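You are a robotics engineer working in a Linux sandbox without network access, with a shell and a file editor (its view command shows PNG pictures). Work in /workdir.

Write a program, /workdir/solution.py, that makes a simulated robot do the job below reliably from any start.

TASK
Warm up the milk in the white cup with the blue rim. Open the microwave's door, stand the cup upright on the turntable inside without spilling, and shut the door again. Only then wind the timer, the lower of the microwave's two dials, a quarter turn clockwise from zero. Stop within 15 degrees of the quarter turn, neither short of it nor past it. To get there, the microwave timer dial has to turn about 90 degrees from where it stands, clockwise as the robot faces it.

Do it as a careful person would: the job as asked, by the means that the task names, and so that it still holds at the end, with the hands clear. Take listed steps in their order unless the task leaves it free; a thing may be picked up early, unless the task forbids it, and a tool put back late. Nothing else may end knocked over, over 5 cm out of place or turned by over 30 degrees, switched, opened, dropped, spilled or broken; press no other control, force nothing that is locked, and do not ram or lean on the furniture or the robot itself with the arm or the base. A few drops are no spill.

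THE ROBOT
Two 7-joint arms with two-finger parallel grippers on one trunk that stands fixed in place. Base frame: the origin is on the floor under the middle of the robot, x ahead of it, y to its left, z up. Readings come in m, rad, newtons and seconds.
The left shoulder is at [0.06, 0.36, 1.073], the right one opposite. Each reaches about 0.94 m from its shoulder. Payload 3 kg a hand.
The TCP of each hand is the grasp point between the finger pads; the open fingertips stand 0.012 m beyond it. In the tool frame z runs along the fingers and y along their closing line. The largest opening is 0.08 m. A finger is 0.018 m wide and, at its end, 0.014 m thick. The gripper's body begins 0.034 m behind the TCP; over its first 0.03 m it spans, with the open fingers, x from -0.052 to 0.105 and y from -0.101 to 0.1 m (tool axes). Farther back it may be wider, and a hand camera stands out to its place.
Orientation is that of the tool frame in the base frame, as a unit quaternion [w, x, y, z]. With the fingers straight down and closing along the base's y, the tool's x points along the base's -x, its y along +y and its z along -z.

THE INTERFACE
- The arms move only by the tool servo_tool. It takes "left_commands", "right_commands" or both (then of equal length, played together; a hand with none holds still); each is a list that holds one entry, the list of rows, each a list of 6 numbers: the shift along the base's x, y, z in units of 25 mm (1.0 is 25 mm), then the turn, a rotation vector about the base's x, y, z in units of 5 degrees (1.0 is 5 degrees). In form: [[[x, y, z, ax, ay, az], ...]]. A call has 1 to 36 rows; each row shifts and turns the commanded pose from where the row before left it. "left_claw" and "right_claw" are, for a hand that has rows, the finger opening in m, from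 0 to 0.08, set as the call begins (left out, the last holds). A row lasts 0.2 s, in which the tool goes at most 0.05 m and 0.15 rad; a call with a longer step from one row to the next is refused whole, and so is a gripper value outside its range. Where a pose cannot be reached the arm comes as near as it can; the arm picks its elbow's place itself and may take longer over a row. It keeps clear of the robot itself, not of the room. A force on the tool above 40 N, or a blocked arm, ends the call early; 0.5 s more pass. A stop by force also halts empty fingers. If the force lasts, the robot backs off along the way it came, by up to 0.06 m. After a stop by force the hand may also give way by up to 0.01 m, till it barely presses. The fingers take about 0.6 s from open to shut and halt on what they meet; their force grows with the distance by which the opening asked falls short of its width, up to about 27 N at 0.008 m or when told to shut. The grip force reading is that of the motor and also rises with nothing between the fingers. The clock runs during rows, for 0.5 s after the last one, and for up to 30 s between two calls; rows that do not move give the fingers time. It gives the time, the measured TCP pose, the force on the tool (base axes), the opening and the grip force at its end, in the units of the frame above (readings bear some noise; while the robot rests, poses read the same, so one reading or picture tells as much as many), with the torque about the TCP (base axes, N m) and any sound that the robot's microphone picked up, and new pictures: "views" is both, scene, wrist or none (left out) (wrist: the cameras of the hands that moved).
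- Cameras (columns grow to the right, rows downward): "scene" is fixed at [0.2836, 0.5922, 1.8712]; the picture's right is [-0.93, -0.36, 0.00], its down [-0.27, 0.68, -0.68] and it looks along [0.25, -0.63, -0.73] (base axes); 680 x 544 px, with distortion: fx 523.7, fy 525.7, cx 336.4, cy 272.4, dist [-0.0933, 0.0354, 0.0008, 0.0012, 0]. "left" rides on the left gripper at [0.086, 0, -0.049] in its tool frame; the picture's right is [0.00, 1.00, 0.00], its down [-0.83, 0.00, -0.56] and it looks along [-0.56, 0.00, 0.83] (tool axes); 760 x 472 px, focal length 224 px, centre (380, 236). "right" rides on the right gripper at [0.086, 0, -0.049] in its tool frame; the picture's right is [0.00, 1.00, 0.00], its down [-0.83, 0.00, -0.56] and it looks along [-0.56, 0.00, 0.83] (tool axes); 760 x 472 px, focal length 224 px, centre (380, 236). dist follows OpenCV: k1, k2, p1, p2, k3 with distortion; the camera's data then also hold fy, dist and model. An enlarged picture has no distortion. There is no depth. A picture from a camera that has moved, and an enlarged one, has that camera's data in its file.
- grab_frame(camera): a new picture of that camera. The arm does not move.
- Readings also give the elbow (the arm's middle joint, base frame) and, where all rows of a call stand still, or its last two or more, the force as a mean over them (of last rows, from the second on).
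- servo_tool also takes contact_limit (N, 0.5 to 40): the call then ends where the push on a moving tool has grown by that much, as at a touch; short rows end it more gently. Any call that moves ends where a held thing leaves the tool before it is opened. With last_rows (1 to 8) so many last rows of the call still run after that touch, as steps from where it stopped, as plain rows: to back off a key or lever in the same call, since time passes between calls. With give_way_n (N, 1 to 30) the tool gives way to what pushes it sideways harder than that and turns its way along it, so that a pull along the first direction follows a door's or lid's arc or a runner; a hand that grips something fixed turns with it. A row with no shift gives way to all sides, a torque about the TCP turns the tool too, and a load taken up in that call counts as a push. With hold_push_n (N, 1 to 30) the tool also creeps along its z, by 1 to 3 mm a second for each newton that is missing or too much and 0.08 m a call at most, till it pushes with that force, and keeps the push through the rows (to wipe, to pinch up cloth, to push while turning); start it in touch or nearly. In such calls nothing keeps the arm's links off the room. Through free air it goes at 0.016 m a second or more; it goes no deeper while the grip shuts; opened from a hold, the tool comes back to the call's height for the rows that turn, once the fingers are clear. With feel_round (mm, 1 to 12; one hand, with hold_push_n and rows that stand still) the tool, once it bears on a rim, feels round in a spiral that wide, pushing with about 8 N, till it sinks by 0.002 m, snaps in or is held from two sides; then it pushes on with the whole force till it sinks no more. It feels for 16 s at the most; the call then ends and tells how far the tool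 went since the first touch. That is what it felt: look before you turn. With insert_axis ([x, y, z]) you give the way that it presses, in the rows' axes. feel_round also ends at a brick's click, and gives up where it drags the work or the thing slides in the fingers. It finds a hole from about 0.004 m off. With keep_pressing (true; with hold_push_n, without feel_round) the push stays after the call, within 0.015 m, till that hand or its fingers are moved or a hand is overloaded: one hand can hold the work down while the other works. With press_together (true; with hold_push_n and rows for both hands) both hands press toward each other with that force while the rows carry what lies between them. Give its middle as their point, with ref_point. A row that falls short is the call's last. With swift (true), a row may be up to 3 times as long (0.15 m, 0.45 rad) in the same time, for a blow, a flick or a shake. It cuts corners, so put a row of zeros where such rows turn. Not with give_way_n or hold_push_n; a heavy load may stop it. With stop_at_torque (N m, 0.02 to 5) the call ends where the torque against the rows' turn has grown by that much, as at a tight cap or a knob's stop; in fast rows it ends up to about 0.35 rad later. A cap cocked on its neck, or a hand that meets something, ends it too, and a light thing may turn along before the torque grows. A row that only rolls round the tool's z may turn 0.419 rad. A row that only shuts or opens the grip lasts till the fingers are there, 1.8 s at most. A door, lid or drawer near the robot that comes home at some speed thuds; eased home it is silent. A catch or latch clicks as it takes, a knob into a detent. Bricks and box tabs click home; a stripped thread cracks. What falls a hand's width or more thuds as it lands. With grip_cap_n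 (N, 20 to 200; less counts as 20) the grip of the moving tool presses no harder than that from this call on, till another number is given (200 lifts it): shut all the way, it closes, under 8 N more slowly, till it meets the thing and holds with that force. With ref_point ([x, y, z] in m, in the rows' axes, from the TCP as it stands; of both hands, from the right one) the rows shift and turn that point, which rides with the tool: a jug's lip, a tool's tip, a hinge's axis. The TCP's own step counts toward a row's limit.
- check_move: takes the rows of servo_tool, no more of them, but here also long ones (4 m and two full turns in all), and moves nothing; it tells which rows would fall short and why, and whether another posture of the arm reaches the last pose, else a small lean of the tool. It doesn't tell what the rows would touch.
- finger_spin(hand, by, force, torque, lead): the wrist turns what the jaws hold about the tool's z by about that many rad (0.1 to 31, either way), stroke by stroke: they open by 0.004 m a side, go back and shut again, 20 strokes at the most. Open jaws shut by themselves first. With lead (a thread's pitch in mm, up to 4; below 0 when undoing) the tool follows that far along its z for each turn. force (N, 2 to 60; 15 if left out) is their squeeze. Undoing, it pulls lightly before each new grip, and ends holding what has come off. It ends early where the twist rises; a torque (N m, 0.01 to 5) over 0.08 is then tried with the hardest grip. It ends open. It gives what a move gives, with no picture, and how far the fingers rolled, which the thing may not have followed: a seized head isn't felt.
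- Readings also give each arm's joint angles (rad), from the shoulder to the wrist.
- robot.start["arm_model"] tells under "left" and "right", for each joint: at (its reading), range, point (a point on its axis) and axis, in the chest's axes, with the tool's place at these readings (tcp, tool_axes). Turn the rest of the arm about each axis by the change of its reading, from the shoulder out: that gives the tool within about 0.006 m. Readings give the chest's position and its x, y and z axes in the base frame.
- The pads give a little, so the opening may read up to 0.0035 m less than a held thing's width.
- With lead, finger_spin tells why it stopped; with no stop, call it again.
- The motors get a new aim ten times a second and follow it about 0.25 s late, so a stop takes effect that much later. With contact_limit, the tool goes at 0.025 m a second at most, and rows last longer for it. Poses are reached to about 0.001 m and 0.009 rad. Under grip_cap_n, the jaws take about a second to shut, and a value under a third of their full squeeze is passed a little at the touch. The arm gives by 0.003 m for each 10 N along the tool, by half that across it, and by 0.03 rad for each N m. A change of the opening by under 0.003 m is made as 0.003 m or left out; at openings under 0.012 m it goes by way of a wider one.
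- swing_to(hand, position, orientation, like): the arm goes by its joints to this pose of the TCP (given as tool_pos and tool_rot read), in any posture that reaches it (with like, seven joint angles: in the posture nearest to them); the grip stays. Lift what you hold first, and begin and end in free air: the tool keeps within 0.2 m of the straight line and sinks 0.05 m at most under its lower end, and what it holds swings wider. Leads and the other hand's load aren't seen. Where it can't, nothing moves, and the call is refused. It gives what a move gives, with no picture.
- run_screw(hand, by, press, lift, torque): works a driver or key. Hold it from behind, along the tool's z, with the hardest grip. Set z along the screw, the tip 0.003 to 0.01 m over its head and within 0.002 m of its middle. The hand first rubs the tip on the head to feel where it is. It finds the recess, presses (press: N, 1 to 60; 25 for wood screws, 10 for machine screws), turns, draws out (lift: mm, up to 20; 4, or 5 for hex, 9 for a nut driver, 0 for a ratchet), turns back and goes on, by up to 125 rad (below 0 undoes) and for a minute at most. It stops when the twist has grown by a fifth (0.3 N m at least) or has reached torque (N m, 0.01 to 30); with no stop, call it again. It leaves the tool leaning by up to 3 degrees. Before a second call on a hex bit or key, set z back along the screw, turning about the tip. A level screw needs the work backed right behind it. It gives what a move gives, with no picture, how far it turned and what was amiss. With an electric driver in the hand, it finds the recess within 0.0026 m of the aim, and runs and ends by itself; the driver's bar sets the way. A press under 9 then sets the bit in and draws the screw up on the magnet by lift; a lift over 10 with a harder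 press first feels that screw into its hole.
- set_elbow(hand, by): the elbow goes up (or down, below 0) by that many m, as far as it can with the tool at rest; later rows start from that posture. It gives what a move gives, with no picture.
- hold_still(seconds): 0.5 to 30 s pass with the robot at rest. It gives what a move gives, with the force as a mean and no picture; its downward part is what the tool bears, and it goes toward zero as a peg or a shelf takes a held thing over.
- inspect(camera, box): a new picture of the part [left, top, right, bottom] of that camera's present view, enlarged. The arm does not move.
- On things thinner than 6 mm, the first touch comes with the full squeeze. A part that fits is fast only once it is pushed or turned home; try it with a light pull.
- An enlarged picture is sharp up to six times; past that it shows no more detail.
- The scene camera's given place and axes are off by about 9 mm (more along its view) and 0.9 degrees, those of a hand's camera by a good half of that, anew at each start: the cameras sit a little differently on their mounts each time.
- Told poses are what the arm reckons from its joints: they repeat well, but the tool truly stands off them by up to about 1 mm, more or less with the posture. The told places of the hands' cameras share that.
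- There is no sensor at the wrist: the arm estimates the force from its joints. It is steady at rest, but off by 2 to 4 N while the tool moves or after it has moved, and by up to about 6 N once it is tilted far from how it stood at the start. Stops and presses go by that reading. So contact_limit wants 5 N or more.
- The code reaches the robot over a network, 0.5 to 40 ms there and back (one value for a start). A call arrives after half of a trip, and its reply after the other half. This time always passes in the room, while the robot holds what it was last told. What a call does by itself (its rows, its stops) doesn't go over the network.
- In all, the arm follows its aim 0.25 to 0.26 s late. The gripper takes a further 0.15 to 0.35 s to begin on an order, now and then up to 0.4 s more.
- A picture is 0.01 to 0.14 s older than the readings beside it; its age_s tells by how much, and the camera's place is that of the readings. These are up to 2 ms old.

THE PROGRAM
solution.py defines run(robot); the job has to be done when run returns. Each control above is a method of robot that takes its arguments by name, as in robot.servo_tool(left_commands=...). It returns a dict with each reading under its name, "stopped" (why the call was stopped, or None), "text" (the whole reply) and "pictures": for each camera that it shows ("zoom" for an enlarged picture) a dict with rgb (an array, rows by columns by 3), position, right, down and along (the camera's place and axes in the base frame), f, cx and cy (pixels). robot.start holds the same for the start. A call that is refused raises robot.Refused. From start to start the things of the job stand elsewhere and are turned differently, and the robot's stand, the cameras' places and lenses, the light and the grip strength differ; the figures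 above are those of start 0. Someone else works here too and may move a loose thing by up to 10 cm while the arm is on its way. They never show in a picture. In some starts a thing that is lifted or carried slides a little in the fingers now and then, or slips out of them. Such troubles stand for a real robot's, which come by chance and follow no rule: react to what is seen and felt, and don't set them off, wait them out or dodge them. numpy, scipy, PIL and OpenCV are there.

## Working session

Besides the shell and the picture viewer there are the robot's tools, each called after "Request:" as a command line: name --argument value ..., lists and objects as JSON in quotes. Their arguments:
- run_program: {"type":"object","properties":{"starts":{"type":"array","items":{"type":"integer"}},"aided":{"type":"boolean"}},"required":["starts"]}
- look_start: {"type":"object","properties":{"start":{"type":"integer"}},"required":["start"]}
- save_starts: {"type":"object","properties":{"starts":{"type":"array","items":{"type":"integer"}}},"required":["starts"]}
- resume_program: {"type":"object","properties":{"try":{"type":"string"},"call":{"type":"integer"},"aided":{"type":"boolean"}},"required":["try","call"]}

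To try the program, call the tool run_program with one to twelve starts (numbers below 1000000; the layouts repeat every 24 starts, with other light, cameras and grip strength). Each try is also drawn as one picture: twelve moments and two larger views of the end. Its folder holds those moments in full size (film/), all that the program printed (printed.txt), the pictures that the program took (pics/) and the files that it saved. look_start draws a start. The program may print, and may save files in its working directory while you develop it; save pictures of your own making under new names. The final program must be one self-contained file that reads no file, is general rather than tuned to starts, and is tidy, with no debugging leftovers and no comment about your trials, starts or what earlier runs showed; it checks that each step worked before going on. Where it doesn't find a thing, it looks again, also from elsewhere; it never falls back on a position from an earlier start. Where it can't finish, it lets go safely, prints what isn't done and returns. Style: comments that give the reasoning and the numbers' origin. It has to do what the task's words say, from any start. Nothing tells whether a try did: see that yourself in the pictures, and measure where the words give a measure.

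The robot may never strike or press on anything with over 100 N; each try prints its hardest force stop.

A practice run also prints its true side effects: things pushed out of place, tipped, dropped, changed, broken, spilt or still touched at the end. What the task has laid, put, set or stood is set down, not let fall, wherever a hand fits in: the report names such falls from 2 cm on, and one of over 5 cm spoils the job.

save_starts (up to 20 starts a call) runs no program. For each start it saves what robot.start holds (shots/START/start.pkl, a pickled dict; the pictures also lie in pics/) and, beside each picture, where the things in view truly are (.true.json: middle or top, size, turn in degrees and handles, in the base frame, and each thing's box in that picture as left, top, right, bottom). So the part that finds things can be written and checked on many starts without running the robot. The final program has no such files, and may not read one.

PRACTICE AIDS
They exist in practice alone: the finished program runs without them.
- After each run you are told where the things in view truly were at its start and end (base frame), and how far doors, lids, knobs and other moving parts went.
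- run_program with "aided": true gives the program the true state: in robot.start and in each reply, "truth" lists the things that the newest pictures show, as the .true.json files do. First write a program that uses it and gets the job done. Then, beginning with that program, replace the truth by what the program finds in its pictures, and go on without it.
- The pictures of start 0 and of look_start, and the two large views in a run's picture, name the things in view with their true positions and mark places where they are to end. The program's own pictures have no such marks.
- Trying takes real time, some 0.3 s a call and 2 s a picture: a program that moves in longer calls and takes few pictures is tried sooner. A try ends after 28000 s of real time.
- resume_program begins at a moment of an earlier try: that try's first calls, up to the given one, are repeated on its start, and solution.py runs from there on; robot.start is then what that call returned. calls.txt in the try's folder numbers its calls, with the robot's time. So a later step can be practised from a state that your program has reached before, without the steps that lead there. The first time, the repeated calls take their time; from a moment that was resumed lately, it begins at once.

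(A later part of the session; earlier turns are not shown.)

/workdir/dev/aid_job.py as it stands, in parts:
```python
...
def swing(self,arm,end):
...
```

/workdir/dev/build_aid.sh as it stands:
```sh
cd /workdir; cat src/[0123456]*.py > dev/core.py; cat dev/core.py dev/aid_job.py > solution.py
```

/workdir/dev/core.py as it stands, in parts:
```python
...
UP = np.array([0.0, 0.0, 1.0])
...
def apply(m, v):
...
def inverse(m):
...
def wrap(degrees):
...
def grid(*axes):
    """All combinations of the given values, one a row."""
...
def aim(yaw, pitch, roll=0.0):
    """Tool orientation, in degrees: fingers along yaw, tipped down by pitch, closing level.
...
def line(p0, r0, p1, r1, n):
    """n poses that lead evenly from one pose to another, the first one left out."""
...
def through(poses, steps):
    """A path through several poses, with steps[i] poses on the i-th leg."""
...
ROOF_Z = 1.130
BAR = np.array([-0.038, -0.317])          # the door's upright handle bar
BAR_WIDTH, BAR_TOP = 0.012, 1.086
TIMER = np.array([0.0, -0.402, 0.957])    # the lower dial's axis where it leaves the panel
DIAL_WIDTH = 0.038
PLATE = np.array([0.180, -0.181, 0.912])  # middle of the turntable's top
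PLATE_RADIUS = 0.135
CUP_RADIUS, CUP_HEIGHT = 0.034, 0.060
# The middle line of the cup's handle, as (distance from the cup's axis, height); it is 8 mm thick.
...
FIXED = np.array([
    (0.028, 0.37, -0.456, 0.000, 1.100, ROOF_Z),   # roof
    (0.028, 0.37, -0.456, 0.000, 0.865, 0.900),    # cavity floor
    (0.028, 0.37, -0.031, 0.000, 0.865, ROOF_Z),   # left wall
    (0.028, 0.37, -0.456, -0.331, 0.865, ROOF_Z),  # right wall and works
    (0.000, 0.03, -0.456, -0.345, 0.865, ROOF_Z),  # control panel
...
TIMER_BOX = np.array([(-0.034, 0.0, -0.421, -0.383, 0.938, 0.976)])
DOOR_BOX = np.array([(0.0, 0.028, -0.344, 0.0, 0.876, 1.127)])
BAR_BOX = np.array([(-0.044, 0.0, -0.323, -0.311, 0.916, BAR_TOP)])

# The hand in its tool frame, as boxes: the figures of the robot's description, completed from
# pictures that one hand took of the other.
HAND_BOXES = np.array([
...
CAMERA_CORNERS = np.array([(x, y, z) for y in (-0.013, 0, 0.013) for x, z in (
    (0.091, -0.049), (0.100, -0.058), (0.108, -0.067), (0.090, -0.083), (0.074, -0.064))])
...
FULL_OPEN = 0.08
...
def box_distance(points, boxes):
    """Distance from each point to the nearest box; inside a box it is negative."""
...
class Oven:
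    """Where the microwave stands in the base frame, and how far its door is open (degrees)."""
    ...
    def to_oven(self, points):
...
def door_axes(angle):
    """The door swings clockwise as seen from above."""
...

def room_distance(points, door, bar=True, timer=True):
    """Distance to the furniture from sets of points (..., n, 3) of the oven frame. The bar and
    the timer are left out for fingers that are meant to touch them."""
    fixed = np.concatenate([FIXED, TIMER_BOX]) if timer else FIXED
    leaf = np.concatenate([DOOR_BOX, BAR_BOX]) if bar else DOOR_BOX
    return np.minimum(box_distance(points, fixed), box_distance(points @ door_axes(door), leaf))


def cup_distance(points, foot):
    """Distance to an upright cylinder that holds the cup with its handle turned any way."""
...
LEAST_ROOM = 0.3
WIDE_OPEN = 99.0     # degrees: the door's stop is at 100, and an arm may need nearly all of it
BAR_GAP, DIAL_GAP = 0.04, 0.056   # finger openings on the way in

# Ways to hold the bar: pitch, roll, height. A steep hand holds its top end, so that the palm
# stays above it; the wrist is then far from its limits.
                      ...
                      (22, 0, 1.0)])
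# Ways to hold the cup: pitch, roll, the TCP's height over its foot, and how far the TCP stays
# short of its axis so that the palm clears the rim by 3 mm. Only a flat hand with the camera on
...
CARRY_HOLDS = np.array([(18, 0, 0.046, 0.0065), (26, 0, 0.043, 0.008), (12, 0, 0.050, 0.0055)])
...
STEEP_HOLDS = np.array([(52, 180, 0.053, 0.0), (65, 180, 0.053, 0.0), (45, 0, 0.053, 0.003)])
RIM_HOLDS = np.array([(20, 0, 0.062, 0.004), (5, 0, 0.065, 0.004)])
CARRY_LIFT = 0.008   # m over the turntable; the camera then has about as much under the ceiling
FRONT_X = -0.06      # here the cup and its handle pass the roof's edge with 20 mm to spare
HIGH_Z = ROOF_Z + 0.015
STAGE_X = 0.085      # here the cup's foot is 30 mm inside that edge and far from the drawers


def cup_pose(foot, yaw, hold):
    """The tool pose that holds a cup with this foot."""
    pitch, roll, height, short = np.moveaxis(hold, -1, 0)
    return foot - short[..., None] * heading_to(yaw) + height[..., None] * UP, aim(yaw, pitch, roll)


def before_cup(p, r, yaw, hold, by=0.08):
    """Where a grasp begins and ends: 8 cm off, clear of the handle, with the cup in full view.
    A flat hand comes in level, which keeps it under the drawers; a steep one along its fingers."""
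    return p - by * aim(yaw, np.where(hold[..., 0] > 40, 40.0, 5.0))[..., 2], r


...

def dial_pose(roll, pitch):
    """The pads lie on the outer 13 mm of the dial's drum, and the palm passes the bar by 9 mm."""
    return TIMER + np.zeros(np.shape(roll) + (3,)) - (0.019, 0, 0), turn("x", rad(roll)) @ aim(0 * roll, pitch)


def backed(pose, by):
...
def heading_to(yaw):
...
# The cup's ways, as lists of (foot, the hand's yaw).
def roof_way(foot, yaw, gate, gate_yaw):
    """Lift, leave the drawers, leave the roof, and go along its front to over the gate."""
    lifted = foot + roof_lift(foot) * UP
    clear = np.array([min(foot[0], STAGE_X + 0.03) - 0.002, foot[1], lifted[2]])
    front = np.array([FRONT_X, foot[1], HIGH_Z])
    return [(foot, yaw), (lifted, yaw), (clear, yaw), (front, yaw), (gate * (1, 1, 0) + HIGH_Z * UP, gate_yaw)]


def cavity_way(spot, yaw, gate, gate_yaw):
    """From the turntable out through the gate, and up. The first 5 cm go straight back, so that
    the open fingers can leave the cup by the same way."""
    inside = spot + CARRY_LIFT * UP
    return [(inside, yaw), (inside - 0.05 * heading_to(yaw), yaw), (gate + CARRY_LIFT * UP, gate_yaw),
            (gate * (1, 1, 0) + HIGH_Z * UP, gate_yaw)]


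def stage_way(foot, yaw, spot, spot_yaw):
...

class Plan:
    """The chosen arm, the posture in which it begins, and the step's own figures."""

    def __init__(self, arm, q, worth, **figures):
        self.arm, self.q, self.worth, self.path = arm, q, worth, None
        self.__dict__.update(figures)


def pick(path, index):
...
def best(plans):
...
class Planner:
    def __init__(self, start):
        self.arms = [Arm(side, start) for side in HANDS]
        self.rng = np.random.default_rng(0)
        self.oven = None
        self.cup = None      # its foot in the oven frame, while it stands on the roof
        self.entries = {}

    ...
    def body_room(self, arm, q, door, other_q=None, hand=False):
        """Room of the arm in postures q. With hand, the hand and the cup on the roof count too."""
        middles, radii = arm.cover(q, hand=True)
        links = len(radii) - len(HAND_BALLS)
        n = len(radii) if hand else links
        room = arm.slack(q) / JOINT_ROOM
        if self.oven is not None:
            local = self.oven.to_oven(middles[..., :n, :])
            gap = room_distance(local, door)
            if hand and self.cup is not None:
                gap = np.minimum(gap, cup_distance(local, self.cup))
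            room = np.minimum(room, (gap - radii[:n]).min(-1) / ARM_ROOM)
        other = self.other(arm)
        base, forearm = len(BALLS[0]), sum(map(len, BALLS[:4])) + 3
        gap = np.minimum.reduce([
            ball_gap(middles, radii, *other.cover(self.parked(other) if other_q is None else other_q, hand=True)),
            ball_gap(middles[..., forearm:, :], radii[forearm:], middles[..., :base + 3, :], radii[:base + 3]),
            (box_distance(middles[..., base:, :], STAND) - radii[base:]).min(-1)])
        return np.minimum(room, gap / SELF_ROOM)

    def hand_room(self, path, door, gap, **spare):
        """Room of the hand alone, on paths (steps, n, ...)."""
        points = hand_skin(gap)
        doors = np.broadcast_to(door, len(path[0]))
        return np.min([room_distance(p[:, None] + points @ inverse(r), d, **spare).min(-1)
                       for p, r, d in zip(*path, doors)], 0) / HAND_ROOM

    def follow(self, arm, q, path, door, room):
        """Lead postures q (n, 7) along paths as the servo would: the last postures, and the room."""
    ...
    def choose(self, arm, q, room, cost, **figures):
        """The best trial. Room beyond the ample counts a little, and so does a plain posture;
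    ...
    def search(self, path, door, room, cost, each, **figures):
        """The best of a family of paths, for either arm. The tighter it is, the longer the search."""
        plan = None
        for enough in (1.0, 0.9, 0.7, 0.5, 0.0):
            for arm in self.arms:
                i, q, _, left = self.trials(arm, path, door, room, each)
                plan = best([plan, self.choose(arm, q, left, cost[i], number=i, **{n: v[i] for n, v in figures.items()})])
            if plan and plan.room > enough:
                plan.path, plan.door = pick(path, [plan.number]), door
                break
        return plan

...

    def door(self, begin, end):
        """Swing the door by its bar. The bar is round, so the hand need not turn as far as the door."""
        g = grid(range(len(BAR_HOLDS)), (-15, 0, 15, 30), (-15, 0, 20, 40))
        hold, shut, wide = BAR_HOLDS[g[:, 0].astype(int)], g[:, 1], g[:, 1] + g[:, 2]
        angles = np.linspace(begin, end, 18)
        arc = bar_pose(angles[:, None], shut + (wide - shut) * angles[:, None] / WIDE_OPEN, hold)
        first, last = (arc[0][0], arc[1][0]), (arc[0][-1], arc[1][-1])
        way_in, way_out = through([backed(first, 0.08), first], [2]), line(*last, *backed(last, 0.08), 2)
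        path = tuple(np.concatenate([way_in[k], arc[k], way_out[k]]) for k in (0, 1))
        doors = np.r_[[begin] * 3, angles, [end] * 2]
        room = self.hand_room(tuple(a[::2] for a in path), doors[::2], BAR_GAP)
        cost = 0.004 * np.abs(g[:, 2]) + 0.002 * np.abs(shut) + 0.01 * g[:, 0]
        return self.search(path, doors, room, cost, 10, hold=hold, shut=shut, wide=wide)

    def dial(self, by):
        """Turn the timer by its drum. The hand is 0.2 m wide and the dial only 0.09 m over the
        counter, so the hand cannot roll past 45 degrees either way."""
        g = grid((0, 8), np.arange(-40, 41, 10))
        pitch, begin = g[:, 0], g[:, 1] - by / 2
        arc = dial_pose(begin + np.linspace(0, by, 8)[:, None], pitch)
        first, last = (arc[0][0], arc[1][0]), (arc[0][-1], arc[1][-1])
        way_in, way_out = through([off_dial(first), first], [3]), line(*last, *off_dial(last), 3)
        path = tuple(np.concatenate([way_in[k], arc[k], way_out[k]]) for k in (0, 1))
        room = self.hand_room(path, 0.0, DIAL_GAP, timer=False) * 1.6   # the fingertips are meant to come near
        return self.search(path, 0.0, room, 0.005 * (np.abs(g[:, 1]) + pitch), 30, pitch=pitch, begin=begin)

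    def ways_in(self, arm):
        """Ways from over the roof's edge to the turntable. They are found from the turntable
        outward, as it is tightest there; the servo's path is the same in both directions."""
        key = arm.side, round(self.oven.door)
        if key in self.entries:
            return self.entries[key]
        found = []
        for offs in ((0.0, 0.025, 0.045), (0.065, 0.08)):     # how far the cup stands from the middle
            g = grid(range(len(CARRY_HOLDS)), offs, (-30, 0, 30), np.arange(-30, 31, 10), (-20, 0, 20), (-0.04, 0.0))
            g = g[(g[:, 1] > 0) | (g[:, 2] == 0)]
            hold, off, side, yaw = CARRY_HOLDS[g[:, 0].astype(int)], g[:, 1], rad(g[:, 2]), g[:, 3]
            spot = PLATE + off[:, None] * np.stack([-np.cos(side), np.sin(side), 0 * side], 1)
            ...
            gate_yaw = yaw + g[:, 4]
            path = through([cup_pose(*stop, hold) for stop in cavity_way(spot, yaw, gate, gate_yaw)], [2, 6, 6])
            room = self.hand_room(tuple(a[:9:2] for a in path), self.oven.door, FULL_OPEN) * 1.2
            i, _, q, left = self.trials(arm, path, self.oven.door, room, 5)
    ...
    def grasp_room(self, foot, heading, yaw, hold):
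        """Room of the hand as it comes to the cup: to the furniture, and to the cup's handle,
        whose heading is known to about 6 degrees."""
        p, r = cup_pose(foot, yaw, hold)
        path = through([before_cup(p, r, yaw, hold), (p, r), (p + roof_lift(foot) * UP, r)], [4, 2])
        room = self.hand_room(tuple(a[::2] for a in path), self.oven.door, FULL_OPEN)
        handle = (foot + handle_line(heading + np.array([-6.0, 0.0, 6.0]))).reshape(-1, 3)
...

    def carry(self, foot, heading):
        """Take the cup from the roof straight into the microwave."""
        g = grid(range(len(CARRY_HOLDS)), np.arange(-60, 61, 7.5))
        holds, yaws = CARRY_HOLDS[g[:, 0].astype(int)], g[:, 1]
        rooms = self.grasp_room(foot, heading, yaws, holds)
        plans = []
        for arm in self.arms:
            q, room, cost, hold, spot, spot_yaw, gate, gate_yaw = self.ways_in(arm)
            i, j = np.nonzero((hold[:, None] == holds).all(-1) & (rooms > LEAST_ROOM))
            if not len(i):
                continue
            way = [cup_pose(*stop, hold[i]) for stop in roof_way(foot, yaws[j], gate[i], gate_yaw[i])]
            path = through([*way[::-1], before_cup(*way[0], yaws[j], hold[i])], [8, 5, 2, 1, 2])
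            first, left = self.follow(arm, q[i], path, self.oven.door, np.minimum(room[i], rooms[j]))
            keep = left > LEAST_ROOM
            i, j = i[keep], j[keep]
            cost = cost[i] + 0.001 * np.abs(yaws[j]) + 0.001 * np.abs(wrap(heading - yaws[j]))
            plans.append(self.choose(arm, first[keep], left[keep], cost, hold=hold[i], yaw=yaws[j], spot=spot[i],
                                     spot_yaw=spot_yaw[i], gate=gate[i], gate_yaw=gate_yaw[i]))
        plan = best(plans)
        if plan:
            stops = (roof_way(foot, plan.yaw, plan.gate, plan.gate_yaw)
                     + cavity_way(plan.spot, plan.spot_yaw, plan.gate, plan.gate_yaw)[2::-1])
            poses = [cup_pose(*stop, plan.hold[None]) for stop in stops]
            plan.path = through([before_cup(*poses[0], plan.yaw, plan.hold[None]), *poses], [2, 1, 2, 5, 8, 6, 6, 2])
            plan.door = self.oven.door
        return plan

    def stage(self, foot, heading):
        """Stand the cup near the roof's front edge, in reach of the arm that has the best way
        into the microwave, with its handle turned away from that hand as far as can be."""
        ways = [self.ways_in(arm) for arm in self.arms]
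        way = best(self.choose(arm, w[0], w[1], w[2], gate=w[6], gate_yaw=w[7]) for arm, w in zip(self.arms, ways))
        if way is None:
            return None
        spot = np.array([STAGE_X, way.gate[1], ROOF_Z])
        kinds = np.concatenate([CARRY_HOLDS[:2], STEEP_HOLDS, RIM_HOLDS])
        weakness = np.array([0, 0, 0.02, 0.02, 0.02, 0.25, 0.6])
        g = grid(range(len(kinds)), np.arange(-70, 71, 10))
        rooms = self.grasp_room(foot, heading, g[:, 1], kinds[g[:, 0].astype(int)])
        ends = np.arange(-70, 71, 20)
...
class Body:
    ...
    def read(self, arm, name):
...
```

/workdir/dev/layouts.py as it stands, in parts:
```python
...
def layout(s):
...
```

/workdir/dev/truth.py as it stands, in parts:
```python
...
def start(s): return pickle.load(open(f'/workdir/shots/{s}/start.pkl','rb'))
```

```bash
cd /workdir; cp -r src dev/src_v1; python3 - <<'E'
s=open('src/20_shapes.py').read()
s=s.replace('''BAR_BOX = np.array([(-0.044, 0.0, -0.323, -0.311, 0.916, BAR_TOP)])
''','''BAR_BOX = np.array([(-0.044, 0.0, -0.323, -0.311, 0.916, BAR_TOP)])
# All that a cup on the roof may take up, wherever someone puts it; its handle can overhang.
CUP_ZONE = np.array([(-0.012, 0.37, -0.50, 0.04, ROOF_Z, 1.192)])
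''')
s=s.replace("BAR_WIDTH, BAR_TOP = 0.012, 1.086","BAR_WIDTH, BAR_TOP = 0.012, 1.086\nDOOR_WIDTH = 0.028                        # its thickness")
s=s.replace("DOOR_BOX = np.array([(0.0, 0.028,","DOOR_BOX = np.array([(0.0, DOOR_WIDTH,")
s=s.replace("PLATE_RADIUS = 0.135\n","PLATE_RADIUS, CEILING_Z = 0.135, 1.100\n").replace("(0.028, 0.37, -0.456, 0.000, 1.100, ROOF_Z),   # roof","(0.028, 0.37, -0.456, 0.000, CEILING_Z, ROOF_Z),   # roof")
s=s[:s.index("def room_distance")]+'''def room_distance(points, door, more=TIMER_BOX):
    """Distance from sets of points (..., n, 3) of the oven frame to the furniture and more boxes."""
    return np.minimum(box_distance(points, np.concatenate([FIXED, more])),
                      box_distance(points @ door_axes(door), np.concatenate([DOOR_BOX, BAR_BOX])))
'''
open('src/20_shapes.py','w').write(s)

s=open('src/40_plan.py').read()
s=s.replace('''BAR_GAP, DIAL_GAP = 0.04, 0.056   # finger openings on the way in
''','''DOOR_GAP, DIAL_GAP = 0.046, 0.056   # finger openings on the way in: 9 mm to spare on either side
''')
a=s.index("# Ways to hold the bar"); b=s.index("# Ways to hold the cup")
s=s[:a]+'''# Ways to hold the door: the TCP in the shut door's frame; the hand's yaw, pitch and roll; the width
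# of what it holds. A steep hand takes the bar's top end, so that the palm stays above it. Where the
# bar swings too near the robot's own shoulder, the door's top edge serves for that stretch.
DOOR_HOLDS = np.array(
    [(BAR[0] + 0.001, BAR[1], z, 0, pitch, roll, BAR_WIDTH) for pitch, roll, z in (
        (55, 180, 1.069), (68, 180, 1.074), (42, 180, 1.068), (55, 0, 1.070), (22, 180, 1.03), (22, 0, 1.0))]
    + [(DOOR_WIDTH / 2, y, 1.117, yaw, pitch, roll, DOOR_WIDTH) for y in (-0.31, -0.22) for roll in (0, 180)
       for yaw, pitch in ((90, 60), (90, 75), (90, 90), (-90, 75))])
'''+s[b:]
a=s.index("CARRY_LIFT = 0.008"); b=s.index("def cup_pose")
s=s[:a]+'''FRONT_X = -0.06      # here the cup and its handle pass the roof's edge with 20 mm to spare
HIGH_Z = ROOF_Z + 0.010   # the cup goes low over the roof, where a slip does no harm
STAGE_X = 0.085      # here the cup's foot is 30 mm inside that edge and far from the drawers


'''+s[b:]
a=s.index("def before_cup"); b=s.index("def dial_pose")
s=s[:a]+'''def approach(foot, yaw, hold):
    """The stops on the hand's way to the cup: above the height of its rim, 8 cm off, just clear
    of the rim, and round it. A flat hand comes in level, which keeps it under the drawers."""
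    p, r = cup_pose(foot, yaw, hold)
    steep = hold[..., 0] > 40
    along = aim(yaw, np.where(steep, 40.0, 5.0))[..., 2]
    over = p - 0.095 * along + np.where(steep, 0.01, 0.105 - hold[..., 2])[..., None] * UP
    return [(over, r), (p - 0.08 * along, r), (p - 0.048 * along, r), (p, r)]


def roof_lift(foot):
    """Under the spice shelf there are only 6 mm over the cup's rim."""
    return 0.003 if foot[0] + CUP_RADIUS > 0.19 else 0.006


def cavity_lift(hold):
    """How high the cup goes over the turntable: 12 mm, if that leaves the camera 5 mm under the ceiling."""
    top = (CAMERA_CORNERS @ aim(0 * hold[..., 0], hold[..., 0])[..., 2, :, None]).max((-1, -2))
    return np.minimum(CEILING_Z - 0.005 - top - hold[..., 2] - PLATE[2], 0.012)


def door_pose(angle, slants, hold):
    """The tool pose on the door. The bar is round, so the hand's yaw need not follow the door
    wholly: slants are by how much it is off with the door shut and wide open."""
    slant = slants[..., 0] + (slants[..., 1] - slants[..., 0]) * angle / WIDE_OPEN
    return apply(door_axes(angle), hold[..., :3]), aim(hold[..., 3] + slant - angle, hold[..., 4], hold[..., 5])


'''+s[b:]
a=s.index("def roof_way"); b=s.index("class Plan:")
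s=s[:a]+'''def roof_way(foot, yaw, gate, gate_yaw):
    """Lift, leave the drawers, and go over the roof to its edge above the gate."""
    clear = np.array([min(foot[0], STAGE_X), foot[1], ROOF_Z + 0.006])
    return [(foot + roof_lift(foot) * UP, yaw), (clear, yaw), (gate * (0, 1, 0) + (STAGE_X, 0, HIGH_Z), gate_yaw)]


def cavity_way(gate, gate_yaw, spot, yaw, hold):
    """Down to the gate in front of the opening, and in to over the spot on the turntable. The last
    5 cm go straight ahead, so that the open fingers can leave the cup by the same way."""
    lift = cavity_lift(hold)[..., None] * UP
    before = spot + lift - 0.05 * heading_to(yaw)
    return [(gate * (1, 1, 0) + HIGH_Z * UP, gate_yaw), (gate + lift, gate_yaw),
            ((gate + lift + before) / 2, (gate_yaw + yaw) / 2), (before, yaw), (spot + lift, yaw)]


'''+s[b:]
s=s.replace('''        self.cup = None      # its foot in the oven frame, while it stands on the roof
''','''        self.more = np.concatenate([TIMER_BOX, CUP_ZONE])   # what a hand that passes by must not touch
''')
s=s.replace('''"""Room of the arm in postures q. With hand, the hand and the cup on the roof count too."""''','''"""Room of the arm in postures q; with hand, also that of a hand in free air."""''')
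s=s.replace('''            local = self.oven.to_oven(middles[..., :n, :])
            gap = room_distance(local, door)
            if hand and self.cup is not None:
                gap = np.minimum(gap, cup_distance(local, self.cup))
''','''            gap = room_distance(self.oven.to_oven(middles[..., :n, :]), door, self.more if hand else TIMER_BOX)
''')
s=s.replace("def hand_room(self, path, door, gap, **spare):","def hand_room(self, path, door, gap, more=TIMER_BOX):").replace("inverse(r), d, **spare)","inverse(r), d, more)")
a=s.index("    def door(self, begin, end):"); b=s.index("    def dial(self, by):")
s=s[:a]+'''    def swing(self, begin, end):
        """Swing the door from one angle to another in one hold."""
        g = grid(range(len(DOOR_HOLDS)), (-15, 0, 15, 30), (-15, 0, 20, 40))
        edge = DOOR_HOLDS[g[:, 0].astype(int), 6] == DOOR_WIDTH
        g = g[~edge | ~g[:, 1:].any(1)]
        hold, slants = DOOR_HOLDS[g[:, 0].astype(int)], np.cumsum(g[:, 1:], 1)
        angles = np.linspace(begin, end, 18)
        arc = door_pose(angles[:, None], slants, hold)
        first, last = (arc[0][0], arc[1][0]), (arc[0][-1], arc[1][-1])
        way_in, way_out = through([backed(first, 0.08), first], [2]), line(*last, *backed(last, 0.08), 2)
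        path = tuple(np.concatenate([way_in[k], arc[k], way_out[k]]) for k in (0, 1))
        doors = np.r_[[begin] * 3, angles, [end] * 2]
        room = self.hand_room(tuple(a[::2] for a in path), doors[::2], DOOR_GAP, self.more)
        cost = 0.004 * np.abs(g[:, 2]) + 0.002 * np.abs(g[:, 1]) + 0.01 * np.minimum(g[:, 0], 15)
        return self.search(path, doors, room, cost, 10, hold=hold, slants=slants, end=np.full(len(g), end))

    def door(self, begin, end):
        """The whole swing, or the first of two where that is roomier."""
        plan = self.swing(begin, end)
        room = plan.room if plan else 0
        for middle in (65.0, 45.0, 80.0):
            if room < 0.7 and min(begin, end) + 10 < middle < max(begin, end) - 10:
                legs = self.swing(begin, middle), self.swing(middle, end)
                if all(legs) and min(leg.room for leg in legs) > room:
                    plan, room = legs[0], min(leg.room for leg in legs)
        return plan

'''+s[b:]
s=s.replace("self.hand_room(path, 0.0, DIAL_GAP, timer=False)","self.hand_room(path, 0.0, DIAL_GAP, TIMER_BOX[:0])")
s=s.replace("for stop in cavity_way(spot, yaw, gate, gate_yaw)], [2, 6, 6])","for stop in cavity_way(gate, gate_yaw, spot, yaw, hold)[::-1]], [2, 3, 3, 6])")
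s=s.replace('''        p, r = cup_pose(foot, yaw, hold)
        path = through([before_cup(p, r, yaw, hold), (p, r), (p + roof_lift(foot) * UP, r)], [4, 2])
''','''        path = through([*approach(foot, yaw, hold), cup_pose(foot + roof_lift(foot) * UP, yaw, hold)], [2, 2, 2, 2])
''')
a=s.index("    def carry(self"); 
s=s[:a]+'''    def carry(self, foot, heading):
        """Take the cup from the roof straight into the microwave."""
        g = grid(range(len(CARRY_HOLDS)), np.arange(-60, 61, 7.5))
        holds, yaws = CARRY_HOLDS[g[:, 0].astype(int)], g[:, 1]
        rooms = self.grasp_room(foot, heading, yaws, holds)
        plans = []
        for arm in self.arms:
            q, room, cost, hold, spot, spot_yaw, gate, gate_yaw = self.ways_in(arm)
            i, j = np.nonzero((hold[:, None] == holds).all(-1) & (rooms > LEAST_ROOM))
            if not len(i):
                continue
            way = roof_way(foot, yaws[j], gate[i], gate_yaw[i]) + cavity_way(gate[i], gate_yaw[i], spot[i], spot_yaw[i], hold[i])
            poses = approach(foot, yaws[j], hold[i]) + [cup_pose(*stop, hold[i]) for stop in way]
            back = through(poses[7::-1], [4, 10, 3, 1, 1, 1, 2])
            first, left = self.follow(arm, q[i], back, self.oven.door, np.minimum(room[i], rooms[j]))
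            cost = cost[i] + 0.001 * np.abs(yaws[j]) + 0.001 * np.abs(wrap(heading - yaws[j]))
            k = np.argsort(cost - np.minimum(left, 1) + 9 * (left <= LEAST_ROOM))[:60]
            left[k] = np.minimum(left[k], self.hand_room(tuple(a[4:18:2, k] for a in back), self.oven.door, FULL_OPEN))
            k = k[left[k] > LEAST_ROOM]
            i, j = i[k], j[k]
            plan = self.choose(arm, first[k], left[k], cost[k], number=k, hold=hold[i], yaw=yaws[j], spot=spot[i],
                               spot_yaw=spot_yaw[i], gate=gate[i], gate_yaw=gate_yaw[i])
            if plan:
                plan.door = self.oven.door
                plan.path = pick(through(poses, [2, 1, 1, 1, 3, 10, 4, 6, 3, 3, 2]), [plan.number])
                plans.append(plan)
        return best(plans)

    def stage(self, foot, heading):
        """Stand the cup near the roof's front edge, in reach of the arm that has the best way
        into the microwave, with its handle turned away from that hand as far as can be."""
        ways = [self.ways_in(arm) for arm in self.arms]
        way = best(self.choose(arm, w[0], w[1], w[2], gate=w[6], gate_yaw=w[7]) for arm, w in zip(self.arms, ways))
        if way is None:
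            return None
        kinds = np.concatenate([CARRY_HOLDS[:2], STEEP_HOLDS, RIM_HOLDS])
        weakness = np.array([0, 0, 0.02, 0.02, 0.02, 0.25, 0.6])
        g = grid(range(len(kinds)), np.arange(-70, 71, 10))
        rooms = self.grasp_room(foot, heading, g[:, 1], kinds[g[:, 0].astype(int)])
        ends = np.arange(-70.0, 71, 20)
        g, rooms = np.repeat(g, len(ends), 0), np.repeat(rooms, len(ends))
        kind, yaw, end = g[:, 0].astype(int), g[:, 1], np.tile(ends, len(g) // len(ends))
        amiss = np.abs(wrap(heading + end - yaw - way.gate_yaw))
        cost = weakness[kind] + 0.008 * np.maximum(amiss - 30, 0) + 0.001 * amiss
        few = np.argsort(cost - np.minimum(rooms, 1))[:260]
        hold, yaw, end, cost = kinds[kind[few]], yaw[few], end[few], cost[few]
        stops = roof_way(foot, yaw, way.gate, end)
        poses = approach(foot, yaw, hold) + [cup_pose(*stop, hold) for stop in stops]
        poses += approach(stops[-1][0] * (1, 1, 0) + ROOF_Z * UP, end, hold)[::-1]
        path = through(poses, [2, 1, 1, 1, 3, 14, 1, 1, 1, 2])
        room = np.minimum(rooms[few], self.hand_room(tuple(a[6::3] for a in path), self.oven.door, FULL_OPEN))
        return self.search(path, self.oven.door, room, cost, 5, hold=hold, yaw=yaw, gate_yaw=end,
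                           gate=np.tile(way.gate, (len(yaw), 1)), spot=[None] * len(yaw))
'''
s=s.replace("**{n: v[i] for n, v in figures.items()}","**{n: np.asarray(v)[i] for n, v in figures.items()}")
open('src/40_plan.py','w').write(s)
E
sh dev/build_aid.sh
cat > dev/t2.py <<'E'
import sys,time; sys.path.insert(0,'/workdir/dev')
import core as C
from core import *; from layouts import *
np.set_printoptions(precision=3,suppress=True,linewidth=200)
def S(p):
    if p is None: return 'NONE'
    return p.arm.side[0].upper()+' w%.2f r%.2f '%(p.worth,p.room)+' '.join('%s=%s'%(k,np.round(v,3)) for k,v in p.__dict__.items() if k in ('hold','slants','end','pitch','begin','yaw','gate_yaw'))+(' off %.3f'%np.linalg.norm(p.spot-PLATE) if getattr(p,'spot',None) is not None else '')
def chain(P,foot,hd,out=print):
    for k in range(5):
        p=P.carry(foot,hd)
        if p is not None:
            out('  carry',S(p))
            if p.room>.8 or k>0: return k,p.room
        c=p; p=P.stage(foot,hd)
        if p is None: out('  NO STAGE'); return (k,c.room) if c else None
        hd=wrap(hd+p.gate_yaw-p.yaw); foot=np.array([STAGE_X,p.gate[1],ROOF_Z]); out('  stage',S(p),'->',round(hd))
if __name__=='__main__':
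  seen=set()
  for s in map(int,sys.argv[1:]):
    o,cup,hd=layout(s); P=Planner(start(s)); P.oven=Oven(*o); t=time.time(); foot=P.oven.to_oven(cup)
    print('==',s,np.round(o,2),foot[:2],round(wrap(hd)))
    if o not in seen:
        for a,b in ((0,99),(99,0)):
            while a!=b:
                p=P.door(a,b); print('  door',a,S(p))
                if p is None: break
                a=p.end
        print('  dial',S(P.dial(52)),'%.1f'%(time.time()-t))
    seen.add(o); P.oven.door=99.
    chain(P,foot,hd); print('   %.1f s'%(time.time()-t))
E
export OMP_NUM_THREADS=1 OPENBLAS_NUM_THREADS=1; (python3 dev/t2.py 15 16 1 0 4 12 14 18 2 3 6 11 > /tmp/a.txt 2>&1 &  python3 dev/t2.py 5 8 7 17 9 10 23 13 19 20 21 22 > /tmp/b.txt 2>&1; wait); cat /tmp/a.txt /tmp/b.txt
```

```text
== 15 [ 0.55  0.36  0.   45.  ] [ 0.179 -0.202] 104
  door 0 R w1.03 r1.11 hold=[ -0.037  -0.317   1.068   0.     42.    180.      0.012] slants=[-15. -15.] end=65.0
  door 65.0 L w1.02 r1.12 hold=[ 0.014 -0.31   1.117 90.    75.     0.     0.028] slants=[0. 0.] end=99
  door 99 L w1.02 r1.12 hold=[ 0.014 -0.31   1.117 90.    60.     0.     0.028] slants=[0. 0.] end=65.0
  door 65.0 L w1.02 r1.09 hold=[ -0.037  -0.317   1.068   0.     42.    180.      0.012] slants=[15. 15.] end=0
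  dial R w1.11 r1.40 pitch=0.0 begin=-26.0 4.4
  stage L w0.19 r1.07 hold=[5.    0.    0.065 0.004] yaw=0.0 gate_yaw=-30.0 -> 74
  carry L w0.71 r0.99 hold=[18.     0.     0.046  0.006] yaw=15.0 gate_yaw=20.0 off 0.045
   6.6 s
== 16 [ 0.62  0.36  0.   45.  ] [ 0.129 -0.104] 80
  door 0 L w1.09 r1.57 hold=[ -0.037  -0.317   1.068   0.     42.    180.      0.012] slants=[0. 0.] end=65.0
  door 65.0 L w1.00 r1.12 hold=[ 0.014 -0.31   1.117 90.    75.     0.     0.028] slants=[0. 0.] end=99
  door 99 L w1.02 r1.12 hold=[ 0.014 -0.31   1.117 90.    75.     0.     0.028] slants=[0. 0.] end=65.0
  door 65.0 L w1.09 r1.46 hold=[ -0.037  -0.317   1.068   0.     42.    180.      0.012] slants=[0. 0.] end=0
  dial R w1.08 r1.07 pitch=0.0 begin=-26.0 4.1
  carry L w0.35 r0.82 hold=[26.     0.     0.043  0.008] yaw=37.5 gate_yaw=20.0 off 0.080
   5.4 s
== 1 [ 0.62  0.22  0.   45.  ] [ 0.115 -0.153] -139
  door 0 R w0.94 r0.96 hold=[ -0.037  -0.317   1.069   0.     55.    180.      0.012] slants=[ 0. 20.] end=99
  door 99 R w0.99 r0.95 hold=[ -0.037  -0.317   1.069   0.     55.    180.      0.012] slants=[0. 0.] end=0
  dial R w1.12 r1.40 pitch=0.0 begin=-26.0 0.9
  stage L w0.02 r1.84 hold=[45.     0.     0.053  0.003] yaw=10.0 gate_yaw=-50.0 -> 161
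  stage L w0.46 r1.86 hold=[45.     0.     0.053  0.003] yaw=0.0 gate_yaw=-50.0 -> 111
  stage L w0.66 r1.27 hold=[ 52.    180.      0.053   0.   ] yaw=-20.0 gate_yaw=-50.0 -> 81
  carry R w0.66 r0.99 hold=[18.     0.     0.046  0.006] yaw=22.5 gate_yaw=10.0 off 0.065
   4.3 s
== 0 [0.69 0.22 0.   0.  ] [ 0.086 -0.27 ] -172
  door 0 L w0.97 r0.96 hold=[ -0.037  -0.317   1.069   0.     55.    180.      0.012] slants=[0. 0.] end=99
  door 99 L w1.01 r1.09 hold=[ -0.037  -0.317   1.068   0.     42.    180.      0.012] slants=[  0. -15.] end=0
  dial L w1.11 r1.40 pitch=0.0 begin=-26.0 0.9
  stage R w0.66 r1.18 hold=[45.     0.     0.053  0.003] yaw=-40.0 gate_yaw=50.0 -> -82
  carry R w0.93 r0.99 hold=[18.     0.     0.046  0.006] yaw=-30.0 gate_yaw=-10.0 off 0.000
   5.0 s
== 4 [0.69 0.22 0.   0.  ] [ 0.053 -0.399] 113
  carry R w0.75 r0.91 hold=[18.     0.     0.046  0.006] yaw=52.5 gate_yaw=10.0 off 0.000
   2.5 s
== 12 [0.69 0.22 0.   0.  ] [ 0.085 -0.188] 142
  stage L w0.51 r1.41 hold=[ 52.    180.      0.053   0.   ] yaw=10.0 gate_yaw=-50.0 -> 82
  carry R w0.94 r0.99 hold=[18.     0.     0.046  0.006] yaw=22.5 gate_yaw=-10.0 off 0.000
   4.0 s
== 14 [0.69 0.22 0.   0.  ] [ 0.063 -0.184] -60
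  carry R w0.98 r0.99 hold=[18.     0.     0.046  0.006] yaw=-30.0 gate_yaw=-10.0 off 0.000
   3.7 s
== 18 [0.69 0.22 0.   0.  ] [ 0.101 -0.221] -154
  stage R w0.68 r1.47 hold=[ 52.    180.      0.053   0.   ] yaw=-20.0 gate_yaw=50.0 -> -84
  carry R w0.95 r0.99 hold=[18.     0.     0.046  0.006] yaw=-22.5 gate_yaw=-10.0 off 0.000
   3.8 s
== 2 [0.69 0.42 0.   0.  ] [ 0.124 -0.365] 81
  door 0 L w0.98 r1.01 hold=[ -0.037  -0.317   1.068   0.     42.    180.      0.012] slants=[-15. -15.] end=99
  door 99 L w0.98 r1.07 hold=[ -0.037  -0.317   1.068   0.     42.    180.      0.012] slants=[-15. -15.] end=0
  dial L w1.12 r1.40 pitch=0.0 begin=-26.0 0.8
  carry L w0.76 r0.99 hold=[18.     0.     0.046  0.006] yaw=22.5 gate_yaw=10.0 off 0.045
   2.9 s
== 3 [ 0.79 -0.08  0.    0.  ] [ 0.119 -0.196] -98
  door 0 R w0.93 r0.91 hold=[ -0.037  -0.317   1.069   0.     55.    180.      0.012] slants=[0. 0.] end=99
  door 99 R w0.81 r0.99 hold=[-0.037 -0.317  1.     0.    22.     0.     0.012] slants=[-15.  25.] end=0
  dial R w0.62 r0.67 pitch=0.0 begin=-36.0 1.1
  carry R w0.91 r0.99 hold=[18.     0.     0.046  0.006] yaw=-45.0 gate_yaw=-30.0 off 0.000
   2.9 s
== 6 [ 0.79 -0.08  0.    0.  ] [ 0.138 -0.217] -1
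  carry R w1.04 r0.99 hold=[18.     0.     0.046  0.006] yaw=0.0 gate_yaw=-10.0 off 0.000
   2.8 s
== 11 [0.79 0.52 0.   0.  ] [ 0.066 -0.171] 75
  door 0 L w1.05 r1.44 hold=[ -0.037  -0.317   1.068   0.     42.    180.      0.012] slants=[0. 0.] end=99
  door 99 L w1.08 r1.57 hold=[ -0.037  -0.317   1.068   0.     42.    180.      0.012] slants=[0. 0.] end=0
  dial R w1.11 r1.40 pitch=0.0 begin=-26.0 0.6
  carry L w0.87 r0.89 hold=[18.     0.     0.046  0.006] yaw=60.0 gate_yaw=10.0 off 0.000
   2.6 s
== 5 [0.69 0.32 0.   0.  ] [ 0.105 -0.229] -62
  door 0 L w0.92 r0.96 hold=[ -0.037  -0.317   1.069   0.     55.    180.      0.012] slants=[  0. -15.] end=99
  door 99 L w1.03 r1.08 hold=[ -0.037  -0.317   1.068   0.     42.    180.      0.012] slants=[-15. -15.] end=0
  dial L w1.11 r1.40 pitch=0.0 begin=-26.0 1.2
  carry L w0.95 r0.98 hold=[18.     0.     0.046  0.006] yaw=-7.5 gate_yaw=10.0 off 0.000
   4.7 s
== 8 [0.69 0.32 0.   0.  ] [ 0.148 -0.217] 1
  carry L w0.97 r0.99 hold=[18.     0.     0.046  0.006] yaw=0.0 gate_yaw=30.0 off 0.000
   4.4 s
== 7 [0.74 0.37 0.   0.  ] [ 0.157 -0.108] 17
  door 0 L w1.03 r1.26 hold=[ -0.037  -0.317   1.068   0.     42.    180.      0.012] slants=[0. 0.] end=99
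  door 99 L w1.03 r1.28 hold=[ -0.037  -0.317   1.068   0.     42.    180.      0.012] slants=[0. 0.] end=0
  dial R w1.12 r1.40 pitch=0.0 begin=-26.0 0.9
  carry L w0.86 r0.96 hold=[12.     0.     0.05   0.006] yaw=22.5 gate_yaw=10.0 off 0.025
   3.3 s
== 17 [0.74 0.37 0.   0.  ] [ 0.083 -0.437] 98
  stage L w0.64 r0.96 hold=[ 52.    180.      0.053   0.   ] yaw=-40.0 gate_yaw=-50.0 -> 88
  carry L w0.76 r0.99 hold=[18.     0.     0.046  0.006] yaw=30.0 gate_yaw=20.0 off 0.045
   3.2 s
== 9 [0.69 0.12 0.   0.  ] [ 0.174 -0.428] 79
  door 0 L w1.01 r0.96 hold=[ -0.037  -0.317   1.069   0.     55.    180.      0.012] slants=[0. 0.] end=99
  door 99 L w1.06 r1.35 hold=[ -0.037  -0.317   1.068   0.     42.    180.      0.012] slants=[-15. -15.] end=0
  dial L w1.10 r1.40 pitch=0.0 begin=-26.0 1.0
  carry R w0.69 r0.91 hold=[26.     0.     0.043  0.008] yaw=22.5 gate_yaw=0.0 off 0.025
   3.3 s
== 10 [0.69 0.12 0.   0.  ] [ 0.175 -0.291] 147
  stage R w-0.06 r1.01 hold=[20.     0.     0.062  0.004] yaw=0.0 gate_yaw=-50.0 -> 97
  carry R w0.79 r0.99 hold=[18.     0.     0.046  0.006] yaw=37.5 gate_yaw=0.0 off 0.025
   2.7 s
== 23 [0.69 0.12 0.   0.  ] [ 0.182 -0.309] -87
  carry R w0.54 r0.64 hold=[12.     0.     0.05   0.006] yaw=-22.5 gate_yaw=-10.0 off 0.000
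  stage R w0.27 r0.97 hold=[5.    0.    0.065 0.004] yaw=0.0 gate_yaw=10.0 -> -77
  carry R w0.86 r0.96 hold=[12.     0.     0.05   0.006] yaw=-37.5 gate_yaw=-30.0 off 0.000
   3.5 s
== 13 [0.69 0.17 0.   0.  ] [ 0.08  -0.116] 133
  door 0 L w1.00 r0.96 hold=[ -0.037  -0.317   1.069   0.     55.    180.      0.012] slants=[0. 0.] end=99
  door 99 L w1.01 r1.13 hold=[ -0.037  -0.317   1.068   0.     42.    180.      0.012] slants=[  0. -15.] end=0
  dial L w1.10 r1.40 pitch=0.0 begin=-26.0 0.9
  stage L w0.51 r1.47 hold=[ 52.    180.      0.053   0.   ] yaw=0.0 gate_yaw=-50.0 -> 83
  carry R w0.89 r0.96 hold=[12.     0.     0.05   0.006] yaw=22.5 gate_yaw=-10.0 off 0.000
   4.7 s
== 19 [0.69 0.17 0.   0.  ] [ 0.115 -0.428] -5
  carry R w0.99 r0.99 hold=[18.     0.     0.046  0.006] yaw=0.0 gate_yaw=-10.0 off 0.000
   4.6 s
== 20 [0.74 0.27 0.   0.  ] [ 0.145 -0.363] -118
  door 0 L w1.03 r1.34 hold=[ -0.037  -0.317   1.068   0.     42.    180.      0.012] slants=[0. 0.] end=99
  door 99 L w1.08 r1.35 hold=[ -0.037  -0.317   1.068   0.     42.    180.      0.012] slants=[0. 0.] end=0
  dial L w1.11 r1.40 pitch=0.0 begin=-26.0 0.9
  stage R w0.44 r1.41 hold=[45.     0.     0.053  0.003] yaw=20.0 gate_yaw=50.0 -> -88
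  carry L w0.71 r0.98 hold=[26.     0.     0.043  0.008] yaw=-30.0 gate_yaw=10.0 off 0.045
   3.7 s
== 21 [0.74 0.27 0.   0.  ] [ 0.095 -0.254] 158
  stage L w0.55 r1.47 hold=[ 52.    180.      0.053   0.   ] yaw=10.0 gate_yaw=-50.0 -> 98
  carry L w0.92 r0.99 hold=[18.     0.     0.046  0.006] yaw=45.0 gate_yaw=10.0 off 0.000
   3.1 s
== 22 [0.74 0.17 0.   0.  ] [ 0.055 -0.23 ] 35
  door 0 L w1.03 r1.37 hold=[ -0.037  -0.317   1.068   0.     42.    180.      0.012] slants=[0. 0.] end=99
  door 99 L w1.08 r1.30 hold=[ -0.037  -0.317   1.068   0.     42.    180.      0.012] slants=[0. 0.] end=0
  dial L w1.10 r1.40 pitch=0.0 begin=-26.0 0.8
  carry R w0.99 r0.99 hold=[18.     0.     0.046  0.006] yaw=22.5 gate_yaw=-30.0 off 0.000
   5.2 s
```

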